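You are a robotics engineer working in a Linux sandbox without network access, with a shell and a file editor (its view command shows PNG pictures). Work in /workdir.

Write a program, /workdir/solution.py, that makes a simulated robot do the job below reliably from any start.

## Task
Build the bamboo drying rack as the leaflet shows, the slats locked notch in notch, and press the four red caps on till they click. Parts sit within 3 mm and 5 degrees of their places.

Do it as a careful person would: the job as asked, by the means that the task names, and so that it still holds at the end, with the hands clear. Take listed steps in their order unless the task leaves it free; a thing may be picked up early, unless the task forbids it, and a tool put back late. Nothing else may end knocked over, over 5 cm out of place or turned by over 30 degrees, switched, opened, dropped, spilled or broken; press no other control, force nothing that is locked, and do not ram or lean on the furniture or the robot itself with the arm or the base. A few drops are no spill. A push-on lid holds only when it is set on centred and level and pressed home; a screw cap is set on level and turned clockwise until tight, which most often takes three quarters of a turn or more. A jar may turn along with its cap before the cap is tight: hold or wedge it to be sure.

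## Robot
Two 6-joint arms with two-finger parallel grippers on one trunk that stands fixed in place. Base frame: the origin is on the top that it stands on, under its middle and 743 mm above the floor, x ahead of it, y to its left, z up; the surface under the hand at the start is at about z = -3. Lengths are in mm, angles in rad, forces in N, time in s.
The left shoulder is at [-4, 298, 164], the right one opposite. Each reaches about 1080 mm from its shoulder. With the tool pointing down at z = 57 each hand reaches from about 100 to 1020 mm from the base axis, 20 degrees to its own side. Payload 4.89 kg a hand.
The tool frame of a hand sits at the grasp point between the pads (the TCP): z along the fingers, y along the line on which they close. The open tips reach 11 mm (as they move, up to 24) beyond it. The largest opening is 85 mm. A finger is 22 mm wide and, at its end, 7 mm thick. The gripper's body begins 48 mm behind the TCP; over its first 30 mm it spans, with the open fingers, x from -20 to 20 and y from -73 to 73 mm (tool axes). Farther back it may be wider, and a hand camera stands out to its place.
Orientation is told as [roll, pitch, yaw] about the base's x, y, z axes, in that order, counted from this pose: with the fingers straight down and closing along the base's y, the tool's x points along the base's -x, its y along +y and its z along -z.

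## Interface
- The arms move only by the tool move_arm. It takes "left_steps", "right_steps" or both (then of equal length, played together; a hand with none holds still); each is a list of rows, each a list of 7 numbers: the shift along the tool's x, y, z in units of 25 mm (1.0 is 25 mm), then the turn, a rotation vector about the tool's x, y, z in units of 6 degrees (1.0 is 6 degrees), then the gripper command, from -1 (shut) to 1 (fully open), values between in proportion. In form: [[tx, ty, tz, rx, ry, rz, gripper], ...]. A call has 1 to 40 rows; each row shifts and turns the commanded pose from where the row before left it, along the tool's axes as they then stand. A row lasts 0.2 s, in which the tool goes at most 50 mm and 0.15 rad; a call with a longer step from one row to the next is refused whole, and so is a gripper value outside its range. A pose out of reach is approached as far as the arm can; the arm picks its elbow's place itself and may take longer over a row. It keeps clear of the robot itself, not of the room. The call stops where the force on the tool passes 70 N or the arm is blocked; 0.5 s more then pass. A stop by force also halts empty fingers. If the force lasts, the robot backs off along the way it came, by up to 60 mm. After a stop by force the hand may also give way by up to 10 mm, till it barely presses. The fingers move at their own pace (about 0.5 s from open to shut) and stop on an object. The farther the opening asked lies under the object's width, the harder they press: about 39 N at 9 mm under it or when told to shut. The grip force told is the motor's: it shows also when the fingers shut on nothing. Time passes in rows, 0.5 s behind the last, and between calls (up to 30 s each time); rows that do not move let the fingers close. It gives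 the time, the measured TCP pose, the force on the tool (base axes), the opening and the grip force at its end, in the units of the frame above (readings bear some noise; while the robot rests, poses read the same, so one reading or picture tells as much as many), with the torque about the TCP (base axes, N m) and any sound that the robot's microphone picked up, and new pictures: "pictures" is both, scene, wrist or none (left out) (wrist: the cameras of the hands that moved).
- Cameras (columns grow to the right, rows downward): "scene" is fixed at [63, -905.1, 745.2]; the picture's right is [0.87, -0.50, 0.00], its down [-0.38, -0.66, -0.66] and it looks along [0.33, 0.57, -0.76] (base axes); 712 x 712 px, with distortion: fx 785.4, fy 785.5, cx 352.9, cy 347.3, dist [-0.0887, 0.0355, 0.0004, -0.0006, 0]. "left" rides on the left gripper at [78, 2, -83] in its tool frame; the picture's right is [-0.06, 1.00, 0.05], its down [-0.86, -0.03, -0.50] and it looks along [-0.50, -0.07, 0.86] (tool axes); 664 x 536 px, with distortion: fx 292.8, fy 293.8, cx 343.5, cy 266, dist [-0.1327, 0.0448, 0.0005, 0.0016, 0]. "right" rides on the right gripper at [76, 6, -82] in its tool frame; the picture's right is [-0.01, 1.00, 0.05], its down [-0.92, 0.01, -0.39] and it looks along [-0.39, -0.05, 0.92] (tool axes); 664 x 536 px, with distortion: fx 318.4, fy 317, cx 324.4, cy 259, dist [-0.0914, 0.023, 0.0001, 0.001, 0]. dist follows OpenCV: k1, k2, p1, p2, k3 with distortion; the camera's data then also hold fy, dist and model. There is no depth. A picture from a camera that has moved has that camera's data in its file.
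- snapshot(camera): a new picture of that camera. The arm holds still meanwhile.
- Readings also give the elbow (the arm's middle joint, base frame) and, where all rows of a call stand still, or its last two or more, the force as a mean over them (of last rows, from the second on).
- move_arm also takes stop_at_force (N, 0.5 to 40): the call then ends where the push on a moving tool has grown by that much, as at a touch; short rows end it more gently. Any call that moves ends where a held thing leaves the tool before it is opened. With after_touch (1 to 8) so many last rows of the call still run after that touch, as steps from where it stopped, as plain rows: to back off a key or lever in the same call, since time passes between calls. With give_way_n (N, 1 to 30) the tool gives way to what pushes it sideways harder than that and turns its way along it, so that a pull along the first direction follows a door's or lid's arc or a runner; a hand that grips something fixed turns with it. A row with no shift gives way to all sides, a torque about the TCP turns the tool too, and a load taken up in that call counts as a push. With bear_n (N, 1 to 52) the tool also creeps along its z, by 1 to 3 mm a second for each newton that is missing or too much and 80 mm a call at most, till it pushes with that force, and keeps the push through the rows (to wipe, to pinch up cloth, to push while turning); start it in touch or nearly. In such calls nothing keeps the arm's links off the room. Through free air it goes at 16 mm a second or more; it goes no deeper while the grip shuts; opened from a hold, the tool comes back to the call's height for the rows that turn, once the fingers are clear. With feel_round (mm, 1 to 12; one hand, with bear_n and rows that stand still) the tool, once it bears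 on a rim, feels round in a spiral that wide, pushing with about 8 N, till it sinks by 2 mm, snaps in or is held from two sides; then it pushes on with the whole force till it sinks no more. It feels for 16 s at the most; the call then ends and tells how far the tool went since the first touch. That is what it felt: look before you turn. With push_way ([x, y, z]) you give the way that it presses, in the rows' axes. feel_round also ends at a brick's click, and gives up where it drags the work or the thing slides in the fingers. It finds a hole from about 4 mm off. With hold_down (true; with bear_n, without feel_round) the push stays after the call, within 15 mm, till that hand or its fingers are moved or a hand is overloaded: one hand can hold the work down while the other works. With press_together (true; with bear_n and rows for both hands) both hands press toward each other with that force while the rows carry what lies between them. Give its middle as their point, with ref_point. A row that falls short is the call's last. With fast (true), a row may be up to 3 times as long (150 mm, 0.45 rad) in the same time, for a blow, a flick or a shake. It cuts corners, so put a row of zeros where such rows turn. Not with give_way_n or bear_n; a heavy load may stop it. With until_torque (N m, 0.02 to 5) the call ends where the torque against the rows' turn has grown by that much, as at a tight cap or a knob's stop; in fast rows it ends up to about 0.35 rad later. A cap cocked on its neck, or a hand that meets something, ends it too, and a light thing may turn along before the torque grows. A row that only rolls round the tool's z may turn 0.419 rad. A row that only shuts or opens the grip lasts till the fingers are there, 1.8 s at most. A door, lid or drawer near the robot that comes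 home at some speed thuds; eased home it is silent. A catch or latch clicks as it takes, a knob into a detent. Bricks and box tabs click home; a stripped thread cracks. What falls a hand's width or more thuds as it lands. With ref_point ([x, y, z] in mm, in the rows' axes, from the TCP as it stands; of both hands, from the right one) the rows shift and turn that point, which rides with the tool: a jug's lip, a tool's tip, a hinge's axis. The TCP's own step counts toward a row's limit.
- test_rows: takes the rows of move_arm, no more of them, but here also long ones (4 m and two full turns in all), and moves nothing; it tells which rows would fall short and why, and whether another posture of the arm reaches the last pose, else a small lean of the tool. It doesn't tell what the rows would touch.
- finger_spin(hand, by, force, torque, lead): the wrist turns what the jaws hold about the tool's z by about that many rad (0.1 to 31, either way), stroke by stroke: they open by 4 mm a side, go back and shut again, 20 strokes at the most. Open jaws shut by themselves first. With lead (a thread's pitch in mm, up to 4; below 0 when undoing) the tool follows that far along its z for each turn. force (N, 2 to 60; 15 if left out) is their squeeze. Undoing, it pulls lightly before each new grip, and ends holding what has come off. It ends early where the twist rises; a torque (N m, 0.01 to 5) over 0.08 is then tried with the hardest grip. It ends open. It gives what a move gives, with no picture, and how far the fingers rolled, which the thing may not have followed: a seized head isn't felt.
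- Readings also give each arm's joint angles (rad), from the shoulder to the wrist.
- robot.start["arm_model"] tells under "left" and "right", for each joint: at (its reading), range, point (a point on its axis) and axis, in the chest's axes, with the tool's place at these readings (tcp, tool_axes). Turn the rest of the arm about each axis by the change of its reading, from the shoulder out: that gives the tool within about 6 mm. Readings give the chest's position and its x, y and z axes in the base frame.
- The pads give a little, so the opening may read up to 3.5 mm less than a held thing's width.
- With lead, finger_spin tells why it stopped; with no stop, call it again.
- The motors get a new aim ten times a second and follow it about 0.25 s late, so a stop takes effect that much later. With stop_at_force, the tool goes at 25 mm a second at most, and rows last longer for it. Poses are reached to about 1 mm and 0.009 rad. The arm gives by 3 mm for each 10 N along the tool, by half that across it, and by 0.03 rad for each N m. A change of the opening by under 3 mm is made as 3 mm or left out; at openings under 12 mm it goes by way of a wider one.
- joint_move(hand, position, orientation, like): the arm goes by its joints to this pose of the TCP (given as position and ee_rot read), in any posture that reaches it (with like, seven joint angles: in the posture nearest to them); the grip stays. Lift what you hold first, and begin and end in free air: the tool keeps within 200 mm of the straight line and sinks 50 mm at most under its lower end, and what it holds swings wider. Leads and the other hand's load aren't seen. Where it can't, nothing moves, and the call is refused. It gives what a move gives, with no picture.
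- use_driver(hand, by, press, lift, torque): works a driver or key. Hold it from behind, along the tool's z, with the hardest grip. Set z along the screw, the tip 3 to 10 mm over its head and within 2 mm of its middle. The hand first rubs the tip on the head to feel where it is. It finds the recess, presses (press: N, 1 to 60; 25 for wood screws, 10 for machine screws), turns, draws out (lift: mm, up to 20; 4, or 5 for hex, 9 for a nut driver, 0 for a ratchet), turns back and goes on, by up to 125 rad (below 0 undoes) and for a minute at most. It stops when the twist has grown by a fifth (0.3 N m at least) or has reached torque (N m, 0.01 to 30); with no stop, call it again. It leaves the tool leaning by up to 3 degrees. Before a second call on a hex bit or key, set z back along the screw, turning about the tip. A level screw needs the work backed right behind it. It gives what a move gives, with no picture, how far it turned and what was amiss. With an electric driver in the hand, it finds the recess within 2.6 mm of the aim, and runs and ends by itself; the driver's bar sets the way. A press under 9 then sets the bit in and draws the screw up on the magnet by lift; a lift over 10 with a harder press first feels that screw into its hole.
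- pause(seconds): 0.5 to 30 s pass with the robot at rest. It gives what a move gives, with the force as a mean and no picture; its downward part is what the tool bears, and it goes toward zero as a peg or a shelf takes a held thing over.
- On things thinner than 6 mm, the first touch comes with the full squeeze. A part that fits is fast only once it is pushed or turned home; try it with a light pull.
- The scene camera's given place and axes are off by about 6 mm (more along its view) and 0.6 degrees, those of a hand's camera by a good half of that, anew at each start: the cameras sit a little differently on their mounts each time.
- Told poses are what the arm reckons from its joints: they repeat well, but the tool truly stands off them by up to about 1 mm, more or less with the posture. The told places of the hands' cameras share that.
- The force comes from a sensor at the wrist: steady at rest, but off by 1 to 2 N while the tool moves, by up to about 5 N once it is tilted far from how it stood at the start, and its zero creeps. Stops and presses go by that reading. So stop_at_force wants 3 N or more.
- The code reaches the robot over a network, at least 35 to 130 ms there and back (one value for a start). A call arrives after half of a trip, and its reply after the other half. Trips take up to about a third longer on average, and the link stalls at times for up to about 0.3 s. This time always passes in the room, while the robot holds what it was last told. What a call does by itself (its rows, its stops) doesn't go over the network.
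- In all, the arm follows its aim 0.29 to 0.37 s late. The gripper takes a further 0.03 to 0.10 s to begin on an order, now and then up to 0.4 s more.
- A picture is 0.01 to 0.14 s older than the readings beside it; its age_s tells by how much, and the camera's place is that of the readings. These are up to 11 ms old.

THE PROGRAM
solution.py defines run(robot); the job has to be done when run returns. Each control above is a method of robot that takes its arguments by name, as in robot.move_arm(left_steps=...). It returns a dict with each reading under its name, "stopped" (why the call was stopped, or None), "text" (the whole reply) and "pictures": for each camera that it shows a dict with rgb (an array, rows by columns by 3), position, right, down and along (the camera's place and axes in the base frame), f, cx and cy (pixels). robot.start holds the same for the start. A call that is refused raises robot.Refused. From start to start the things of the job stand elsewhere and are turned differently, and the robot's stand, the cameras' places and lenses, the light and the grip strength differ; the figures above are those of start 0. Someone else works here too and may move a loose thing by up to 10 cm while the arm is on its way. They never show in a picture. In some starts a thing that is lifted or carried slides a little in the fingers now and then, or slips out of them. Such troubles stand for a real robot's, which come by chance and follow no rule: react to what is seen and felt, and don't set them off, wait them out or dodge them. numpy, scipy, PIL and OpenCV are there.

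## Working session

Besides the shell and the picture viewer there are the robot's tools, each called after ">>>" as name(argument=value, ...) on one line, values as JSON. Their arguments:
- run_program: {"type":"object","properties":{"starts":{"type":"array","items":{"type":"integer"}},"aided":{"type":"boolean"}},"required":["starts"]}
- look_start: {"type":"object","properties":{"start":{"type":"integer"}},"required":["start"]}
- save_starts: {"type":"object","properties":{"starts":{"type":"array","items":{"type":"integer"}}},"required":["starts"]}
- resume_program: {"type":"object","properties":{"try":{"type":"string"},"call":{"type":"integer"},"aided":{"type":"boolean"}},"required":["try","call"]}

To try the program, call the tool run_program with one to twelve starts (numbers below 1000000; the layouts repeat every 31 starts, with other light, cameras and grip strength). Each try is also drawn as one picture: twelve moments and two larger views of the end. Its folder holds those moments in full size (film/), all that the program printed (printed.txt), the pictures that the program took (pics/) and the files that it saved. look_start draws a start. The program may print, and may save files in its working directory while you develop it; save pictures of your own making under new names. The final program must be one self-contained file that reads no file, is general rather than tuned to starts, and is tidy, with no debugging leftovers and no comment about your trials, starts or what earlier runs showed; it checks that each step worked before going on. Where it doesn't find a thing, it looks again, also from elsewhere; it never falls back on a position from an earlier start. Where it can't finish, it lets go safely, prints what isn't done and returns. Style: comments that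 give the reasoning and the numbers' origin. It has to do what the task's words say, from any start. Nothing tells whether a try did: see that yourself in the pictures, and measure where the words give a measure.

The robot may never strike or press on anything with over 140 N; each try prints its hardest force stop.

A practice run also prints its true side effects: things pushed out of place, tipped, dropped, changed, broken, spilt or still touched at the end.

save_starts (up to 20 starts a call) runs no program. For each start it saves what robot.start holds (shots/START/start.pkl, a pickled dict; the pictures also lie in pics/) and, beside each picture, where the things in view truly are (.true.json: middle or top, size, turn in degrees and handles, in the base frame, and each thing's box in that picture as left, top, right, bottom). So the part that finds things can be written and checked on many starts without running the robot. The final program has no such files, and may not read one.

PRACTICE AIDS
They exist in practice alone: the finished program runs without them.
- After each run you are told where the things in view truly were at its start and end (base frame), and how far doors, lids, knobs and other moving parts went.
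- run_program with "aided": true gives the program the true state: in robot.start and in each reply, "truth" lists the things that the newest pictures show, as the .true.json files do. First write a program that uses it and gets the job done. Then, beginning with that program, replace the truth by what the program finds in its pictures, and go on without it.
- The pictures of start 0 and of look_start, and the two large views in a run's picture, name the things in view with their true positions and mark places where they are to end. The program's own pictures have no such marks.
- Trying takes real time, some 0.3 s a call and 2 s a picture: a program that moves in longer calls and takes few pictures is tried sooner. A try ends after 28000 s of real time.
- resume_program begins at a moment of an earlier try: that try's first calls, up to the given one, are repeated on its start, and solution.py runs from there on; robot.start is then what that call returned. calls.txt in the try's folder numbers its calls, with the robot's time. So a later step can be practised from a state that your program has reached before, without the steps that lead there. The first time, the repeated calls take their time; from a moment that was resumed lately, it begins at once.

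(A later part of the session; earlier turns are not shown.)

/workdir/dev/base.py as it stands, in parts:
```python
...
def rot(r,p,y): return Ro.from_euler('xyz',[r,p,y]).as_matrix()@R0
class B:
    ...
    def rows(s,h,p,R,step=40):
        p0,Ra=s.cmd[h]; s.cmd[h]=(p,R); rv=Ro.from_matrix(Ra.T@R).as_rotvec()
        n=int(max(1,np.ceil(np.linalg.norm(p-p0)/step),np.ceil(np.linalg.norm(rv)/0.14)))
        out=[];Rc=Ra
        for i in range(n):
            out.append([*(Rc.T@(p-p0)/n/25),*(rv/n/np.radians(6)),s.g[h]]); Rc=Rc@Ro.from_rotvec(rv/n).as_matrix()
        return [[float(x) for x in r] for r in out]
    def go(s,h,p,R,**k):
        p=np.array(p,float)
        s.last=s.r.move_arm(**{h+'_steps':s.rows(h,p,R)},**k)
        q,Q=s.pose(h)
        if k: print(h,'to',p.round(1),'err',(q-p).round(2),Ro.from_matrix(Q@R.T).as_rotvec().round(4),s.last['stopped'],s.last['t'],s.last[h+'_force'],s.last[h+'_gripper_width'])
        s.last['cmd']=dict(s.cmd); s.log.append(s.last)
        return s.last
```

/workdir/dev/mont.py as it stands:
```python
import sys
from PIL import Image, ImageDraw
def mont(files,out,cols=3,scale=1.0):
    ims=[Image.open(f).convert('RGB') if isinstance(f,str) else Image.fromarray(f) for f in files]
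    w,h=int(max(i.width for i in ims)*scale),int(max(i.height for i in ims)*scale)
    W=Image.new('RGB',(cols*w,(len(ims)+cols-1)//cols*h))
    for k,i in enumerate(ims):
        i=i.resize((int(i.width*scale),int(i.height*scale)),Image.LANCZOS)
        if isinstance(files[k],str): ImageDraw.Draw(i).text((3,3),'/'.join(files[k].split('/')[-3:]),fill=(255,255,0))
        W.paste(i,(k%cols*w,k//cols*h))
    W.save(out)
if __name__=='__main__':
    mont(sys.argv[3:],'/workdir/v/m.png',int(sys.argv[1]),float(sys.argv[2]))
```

View /workdir/v/m.png

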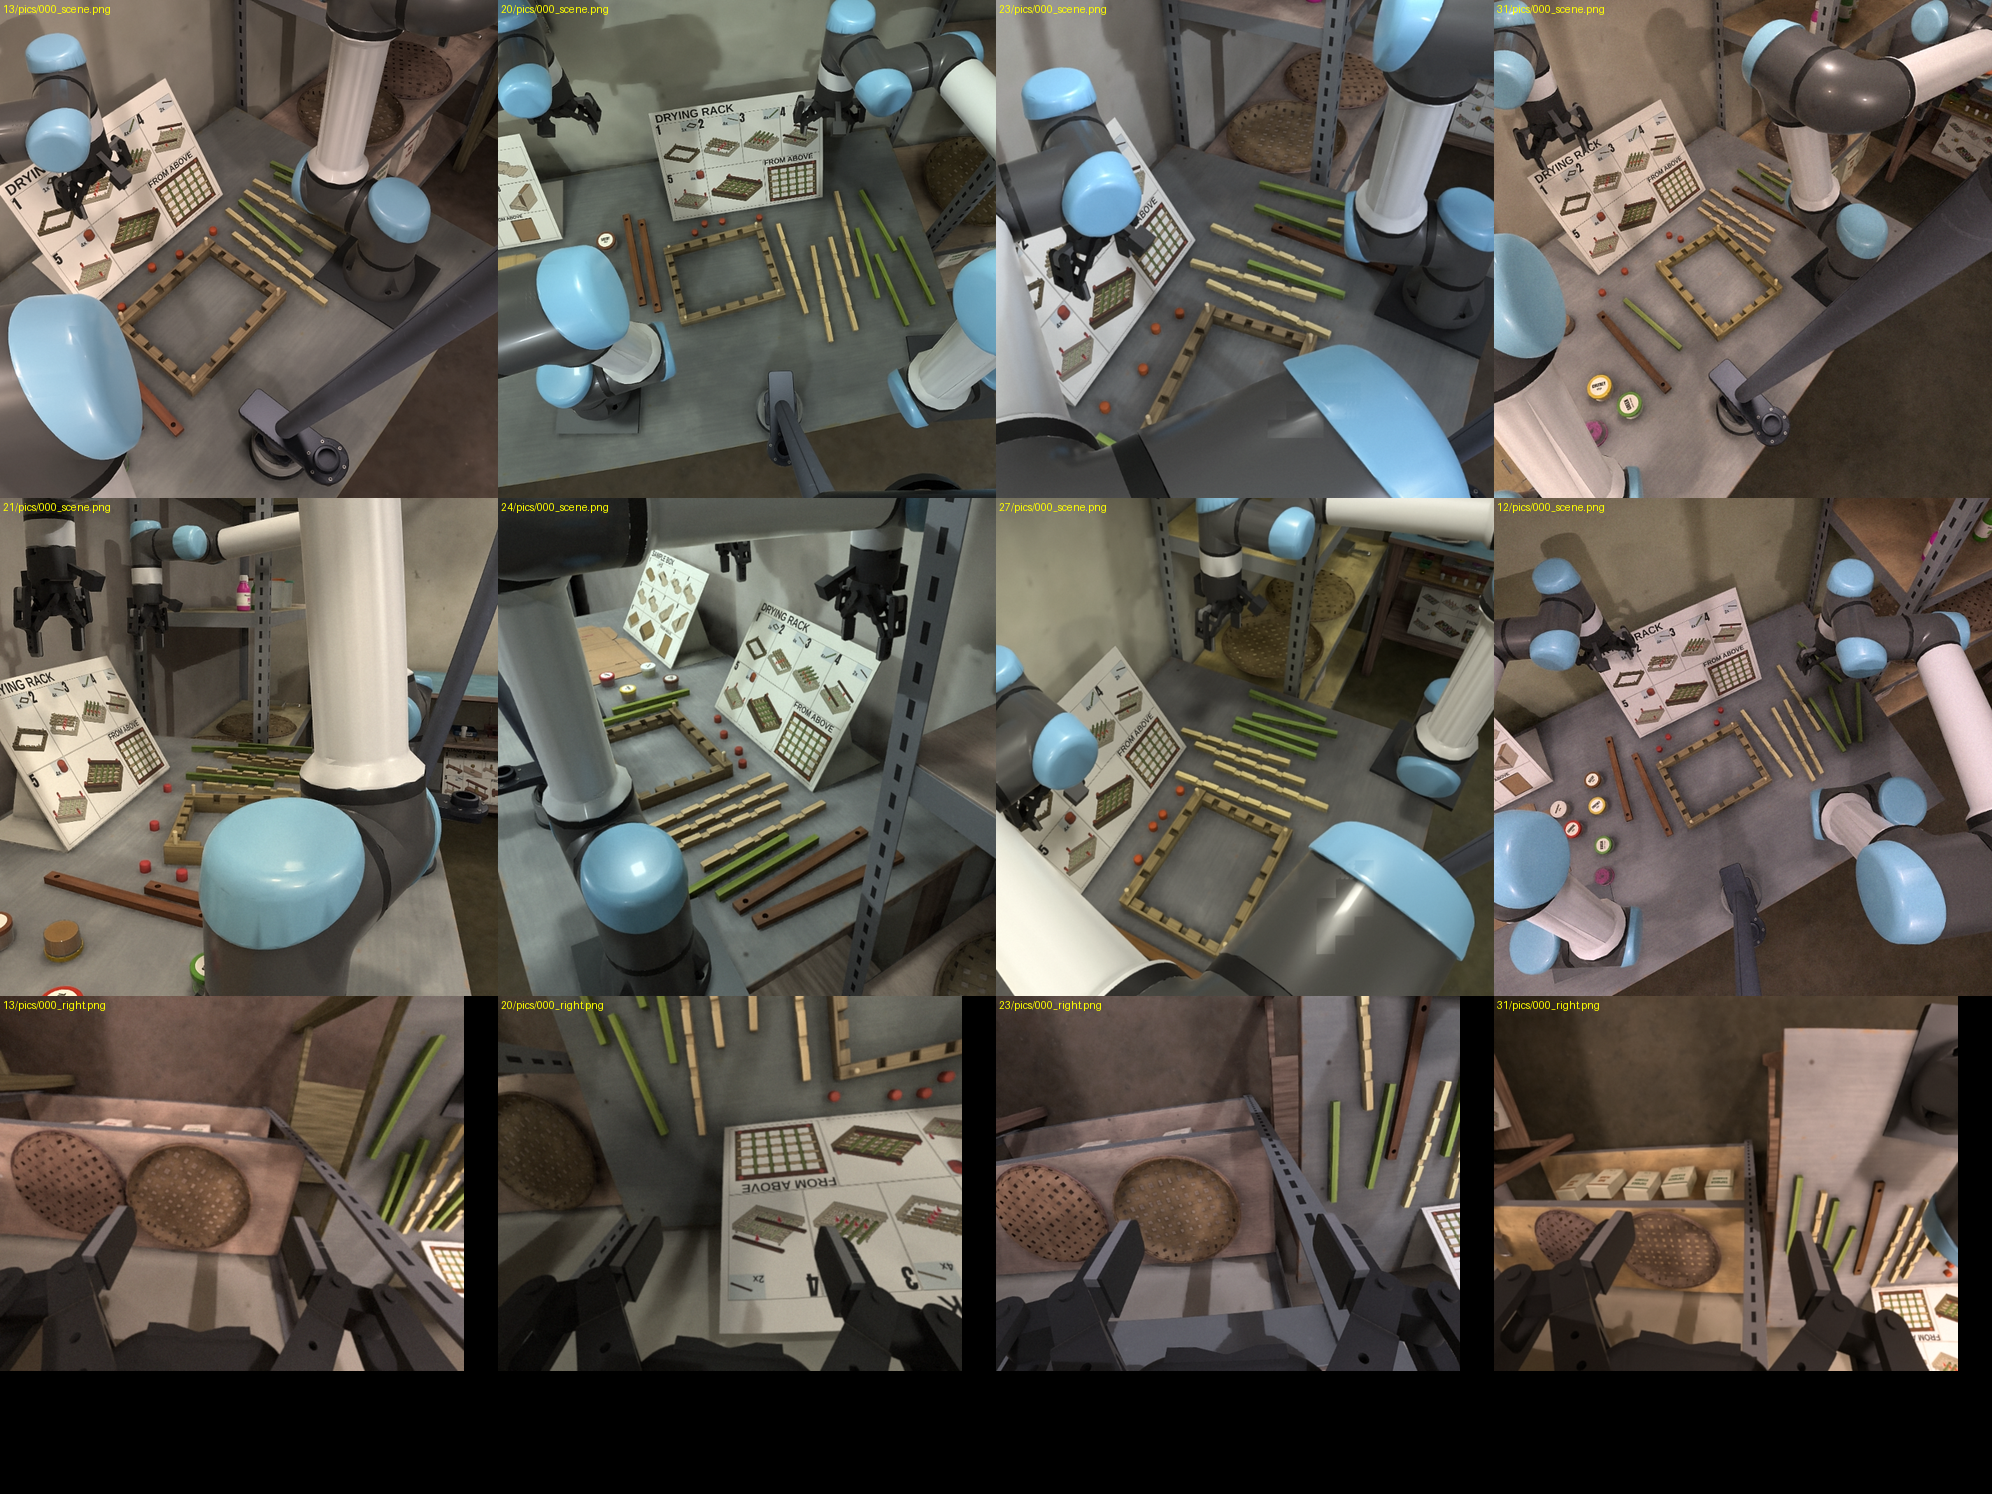

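```bash
cd /workdir; python3 - <<'E'
s=open('dev/base.py').read().replace("if k: print(h,","if s.last['stopped'] or np.linalg.norm(q-p)>3: print(h,").replace("s.rows(h,p,R)},**k)","s.rows(h,p,R)+[[0,0,0,0,0,0,s.g[h]]]*(3 if k else 0)},**k)")
s+='''
def home(b,h):
    sg=1 if h=='left' else -1
    base=np.array([60,420.*sg]);p,R=b.cmd[h];d=p[:2]-base;th=np.arctan2(d[1],d[0])
    b.go(h,[p[0],p[1],350],R)
    if sg*th>0.2:
        for t in np.linspace(th,0,6): b.go(h,[*(base+210*np.array([np.cos(t),np.sin(t)])),350],R)
    b.go(h,[300,380*sg,350],rot(0,0,0))
def view(b,h,xy,height,yaw,tilt):
    c=b.r.start['pictures'][h];p0=np.array(b.r.start[h+'_position']);Rs=rot(*b.r.start[h+'_ee_rot'])
    cp=Rs.T@(c['position']-p0);al=Rs.T@c['along']
    pitch=np.arctan2(-al[0],al[2])-np.radians(tilt)
    R=Ro.from_euler('z',yaw,degrees=True).as_matrix()@rot(0,pitch,0)
    b.go(h,np.array([*xy,height])-R@cp,R,pictures='wrist')
def run(robot):
    b=B(robot);h='right'
    home(b,'left');home(b,'right')
    view(b,h,(360,-300),430,-90,30)
    view(b,h,(360,-180),430,-90,13)
    view(b,h,(360,80),430,-90,13)
    T=robot.start['truth']+b.last['truth']
    c=np.array([t for t in T if t['name']=='rack frame'][0]['centre'])[:2]
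    view(b,h,c+[20,20],300,-90,12)
    view(b,h,c+[-10,0],280,0,12)
    view(b,h,c+[20,-60],260,90,25)
    b.go(h,[300,-380,350],rot(0,0,0));h='left'
    view(b,h,(360,260),430,90,13)
    view(b,h,c+[20,-20],300,90,12)
    view(b,h,c+[-10,0],280,0,12)
    view(b,h,c+[20,60],260,-90,25)
    pickle.dump([robot.start]+b.log,open('log.pkl','wb'))
'''
open('solution.py','w').write(s)
E
cp solution.py dev/collect.py; df -h . | tail -1
```

```text
/dev/vda        252G  1.7G   80G   2% /
```

>>> run_program(starts=[13,15,24], aided=true)

```text
start 13: the program ran to its end; ended at 53 s after 21 calls; force stops 0; side effects: none; picture: runs/006_start13/film.png
truly, at the start (base frame, mm): rack frame middle [283.0, -109.0, 23.0], turned -91.0 degrees; long slat middle [233.0, -293.0, 3.0], turned -4.0 degrees; short slat middle [317.0, -372.0, 3.0], turned 171.0 degrees; long slat middle [291.0, -332.0, 3.0], turned -6.0 degrees; short slat middle [306.0, -519.0, 3.0], turned 5.0 degrees; long slat middle [302.0, -465.0, 3.0], turned 3.0 degrees; short slat middle [337.0, -546.0, 3.0], turned 6.0 degrees; long slat middle [295.0, -414.0, 3.0], turned -2.0 degrees; short slat middle [151.0, -612.0, 3.0], turned -9.0 degrees; top rail middle [343.0, 149.0, 2.0], turned 5.0 degrees; top rail middle [288.0, 80.0, 2.0], turned 174.0 degrees; peg cap middle [418.0, -14.0, 3.0], turned 68.0 degrees; peg cap middle [442.0, -123.0, 3.0], turned -172.0 degrees; peg cap middle [407.0, -281.0, 3.0], turned -44.0 degrees; peg cap middle [420.0, -186.0, 3.0], turned 73.0 degrees; leaflet middle [564.0, -173.0, 128.0], turned -91.0 degrees
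truly, at the end (base frame, mm): rack frame middle [283.0, -109.0, 23.0], turned -91.0 degrees; long slat middle [233.0, -293.0, 3.0], turned -4.0 degrees; short slat middle [317.0, -372.0, 3.0], turned 171.0 degrees; long slat middle [291.0, -332.0, 3.0], turned -6.0 degrees; short slat middle [306.0, -519.0, 3.0], turned 5.0 degrees; long slat middle [302.0, -465.0, 3.0], turned 3.0 degrees; short slat middle [337.0, -546.0, 3.0], turned 6.0 degrees; long slat middle [295.0, -414.0, 3.0], turned -2.0 degrees; short slat middle [151.0, -612.0, 3.0], turned -9.0 degrees; top rail middle [343.0, 149.0, 2.0], turned 5.0 degrees; top rail middle [288.0, 80.0, 2.0], turned 174.0 degrees; peg cap middle [418.0, -14.0, 3.0], turned 68.0 degrees; peg cap middle [442.0, -123.0, 3.0], turned -172.0 degrees; peg cap middle [407.0, -281.0, 3.0], turned -44.0 degrees; peg cap middle [420.0, -186.0, 3.0], turned 73.0 degrees; leaflet middle [564.0, -173.0, 128.0], turned -91.0 degrees
truly, parts that move: sample box inner wall turns from 90 (shut) to 0 (open) degrees: 0 at the start, 0 to 0 on the way, 0 at the end

start 15: the program ran to its end; ended at 43 s after 15 calls; force stops 0; side effects: none; picture: runs/006_start15/film.png
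truly, at the start (base frame, mm): rack frame middle [273.0, 20.0, 19.0], turned -102.0 degrees; long slat middle [234.0, -154.0, -1.0], turned 166.0 degrees; short slat middle [280.0, -251.0, -1.0], turned 169.0 degrees; long slat middle [256.0, -210.0, -1.0], turned -8.0 degrees; short slat middle [227.0, -365.0, -1.0], turned -12.0 degrees; long slat middle [294.0, -320.0, -1.0], turned 172.0 degrees; short slat middle [265.0, -432.0, -1.0], turned -9.0 degrees; long slat middle [267.0, -283.0, -1.0], turned -9.0 degrees; short slat middle [336.0, -495.0, -1.0], turned -16.0 degrees; top rail middle [449.0, 259.0, -3.0], turned -7.0 degrees; top rail middle [361.0, 215.0, -3.0], turned -15.0 degrees; peg cap middle [416.0, 48.0, -1.0], turned 71.0 degrees; peg cap middle [470.0, 109.0, -1.0], turned -82.0 degrees; peg cap middle [431.0, -147.0, -1.0], turned 137.0 degrees; peg cap middle [380.0, -157.0, -1.0], turned 161.0 degrees; leaflet middle [570.0, -95.0, 124.0], turned -101.0 degrees
truly, at the end (base frame, mm): rack frame middle [273.0, 20.0, 19.0], turned -102.0 degrees; long slat middle [234.0, -154.0, -1.0], turned 166.0 degrees; short slat middle [280.0, -251.0, -1.0], turned 169.0 degrees; long slat middle [256.0, -210.0, -1.0], turned -8.0 degrees; short slat middle [227.0, -365.0, -1.0], turned -12.0 degrees; long slat middle [294.0, -320.0, -1.0], turned 172.0 degrees; short slat middle [265.0, -432.0, -1.0], turned -9.0 degrees; long slat middle [267.0, -283.0, -1.0], turned -9.0 degrees; short slat middle [336.0, -495.0, -1.0], turned -16.0 degrees; top rail middle [449.0, 259.0, -3.0], turned -7.0 degrees; top rail middle [361.0, 215.0, -3.0], turned -15.0 degrees; peg cap middle [416.0, 48.0, -1.0], turned 71.0 degrees; peg cap middle [470.0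, 109.0, -1.0], turned -82.0 degrees; peg cap middle [431.0, -147.0, -1.0], turned 137.0 degrees; peg cap middle [380.0, -157.0, -1.0], turned 161.0 degrees; pink food colour bottle middle [309.0, -683.0, 397.0], turned -100.0 degrees

start 24: the program ran to its end; ended at 42 s after 15 calls; force stops 0; side effects: none; picture: runs/006_start24/film.png
truly, at the start (base frame, mm): rack frame middle [221.0, 81.0, 22.0], turned -85.0 degrees; long slat middle [275.0, -118.0, 1.0], turned 9.0 degrees; short slat middle [248.0, -292.0, 1.0], turned 11.0 degrees; long slat middle [289.0, -160.0, 1.0], turned 7.0 degrees; short slat middle [293.0, -319.0, 1.0], turned 10.0 degrees; long slat middle [248.0, -198.0, 1.0], turned 5.0 degrees; short slat middle [288.0, 338.0, 1.0], turned -177.0 degrees; long slat middle [327.0, -248.0, 1.0], turned 9.0 degrees; short slat middle [239.0, 292.0, 1.0], turned 4.0 degrees; top rail middle [363.0, -406.0, -1.0], turned -179.0 degrees; top rail middle [347.0, -347.0, -1.0], turned -170.0 degrees; peg cap middle [409.0, 172.0, 1.0], turned 111.0 degrees; peg cap middle [393.0, 98.0, 1.0], turned 141.0 degrees; peg cap middle [381.0, -29.0, 1.0], turned 152.0 degrees; peg cap middle [395.0, 19.0, 1.0], turned -31.0 degrees; leaflet middle [543.0, 38.0, 126.0], turned -85.0 degrees
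truly, at the end (base frame, mm): rack frame middle [221.0, 81.0, 22.0], turned -85.0 degrees; long slat middle [275.0, -118.0, 1.0], turned 9.0 degrees; short slat middle [248.0, -292.0, 1.0], turned 11.0 degrees; long slat middle [289.0, -160.0, 1.0], turned 7.0 degrees; short slat middle [293.0, -319.0, 1.0], turned 10.0 degrees; long slat middle [248.0, -198.0, 1.0], turned 5.0 degrees; short slat middle [288.0, 338.0, 1.0], turned -177.0 degrees; long slat middle [327.0, -248.0, 1.0], turned 9.0 degrees; short slat middle [239.0, 292.0, 1.0], turned 4.0 degrees; top rail middle [363.0, -406.0, -1.0], turned -179.0 degrees; top rail middle [347.0, -347.0, -1.0], turned -170.0 degrees; peg cap middle [409.0, 172.0, 1.0], turned 111.0 degrees; peg cap middle [393.0, 98.0, 1.0], turned 141.0 degrees; peg cap middle [381.0, -29.0, 1.0], turned 152.0 degrees; peg cap middle [395.0, 19.0, 1.0], turned -31.0 degrees; leaflet middle [543.0, 38.0, 126.0], turned -85.0 degrees
```

```bash
cd /workdir; python3 dev/mont.py 5 0.6 $(for s in 13 15 24; do ls runs/*_start$s/pics/*.png | sed -n '4,8p;10p' | sed 5d; done)
```

```text
(no output)
```

View /workdir/v/m.png

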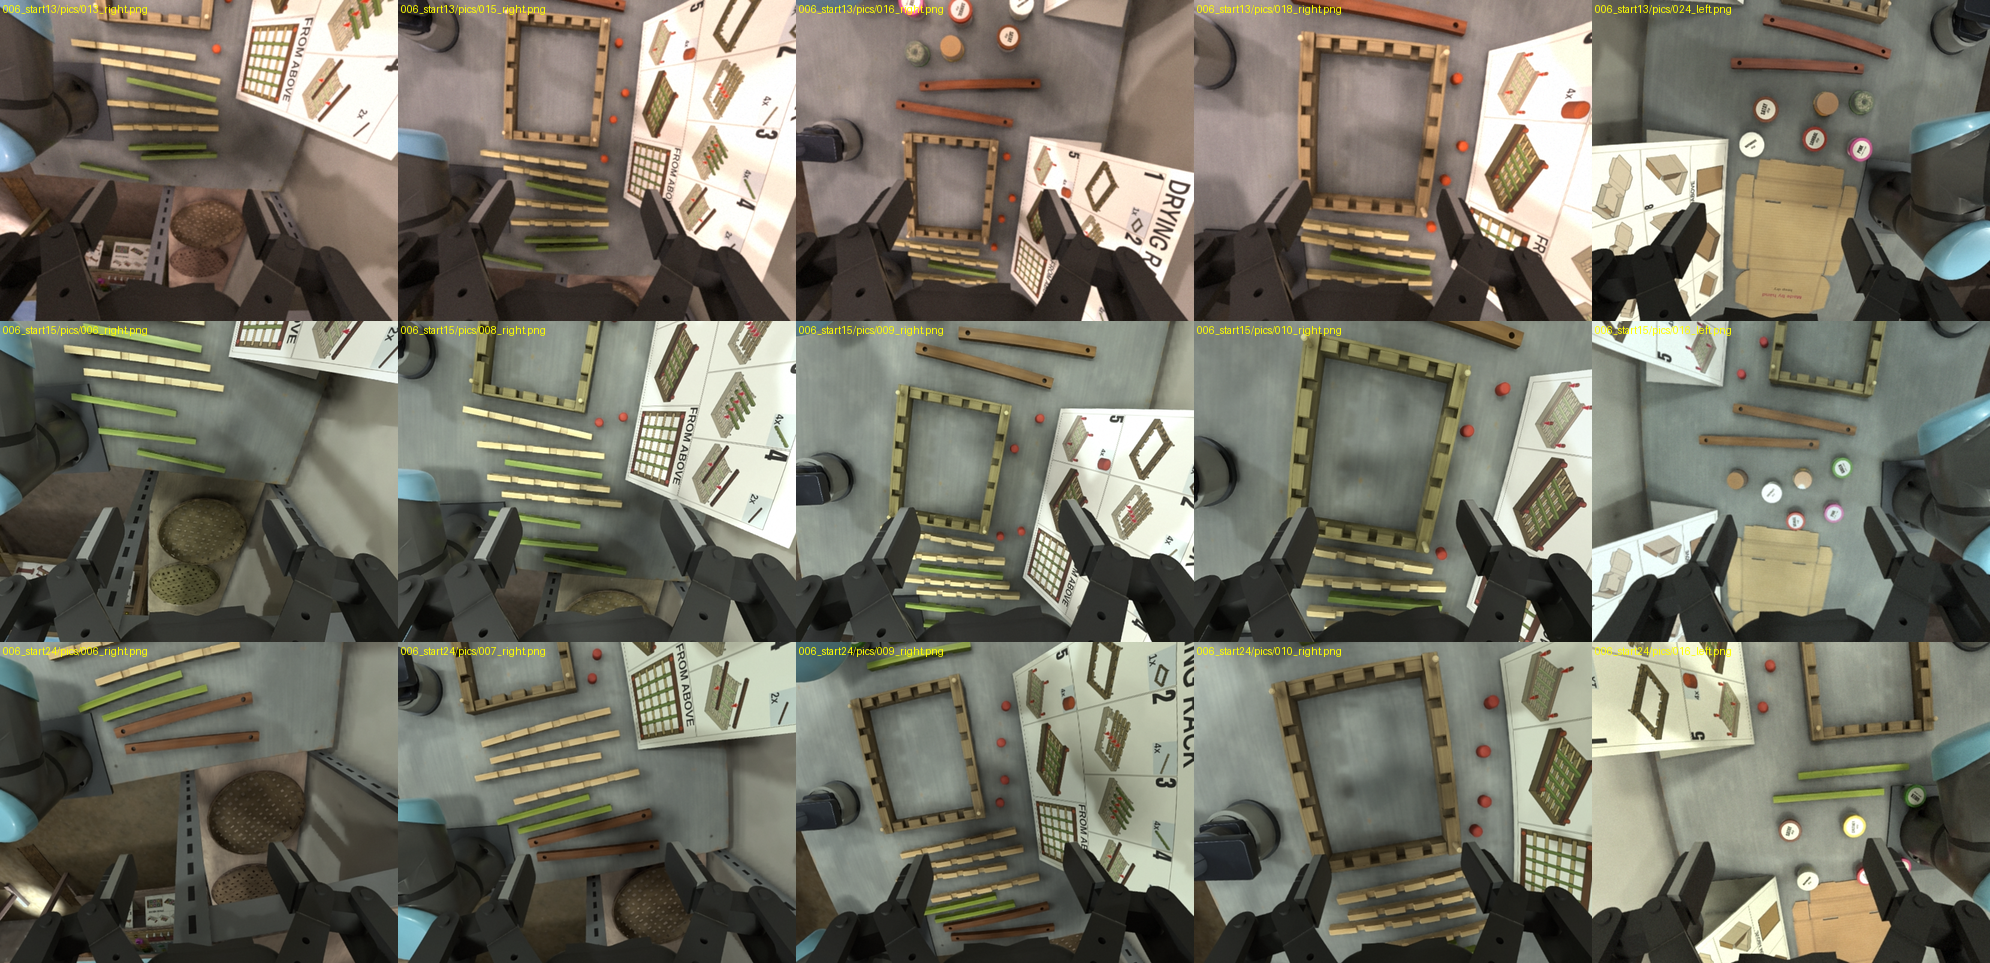

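```bash
cd /workdir; sed -i 's/view(b,h,(360,-300),430,-90,30)/view(b,h,(340,-250),430,-90,28)/' solution.py
```

```text
(no output)
```

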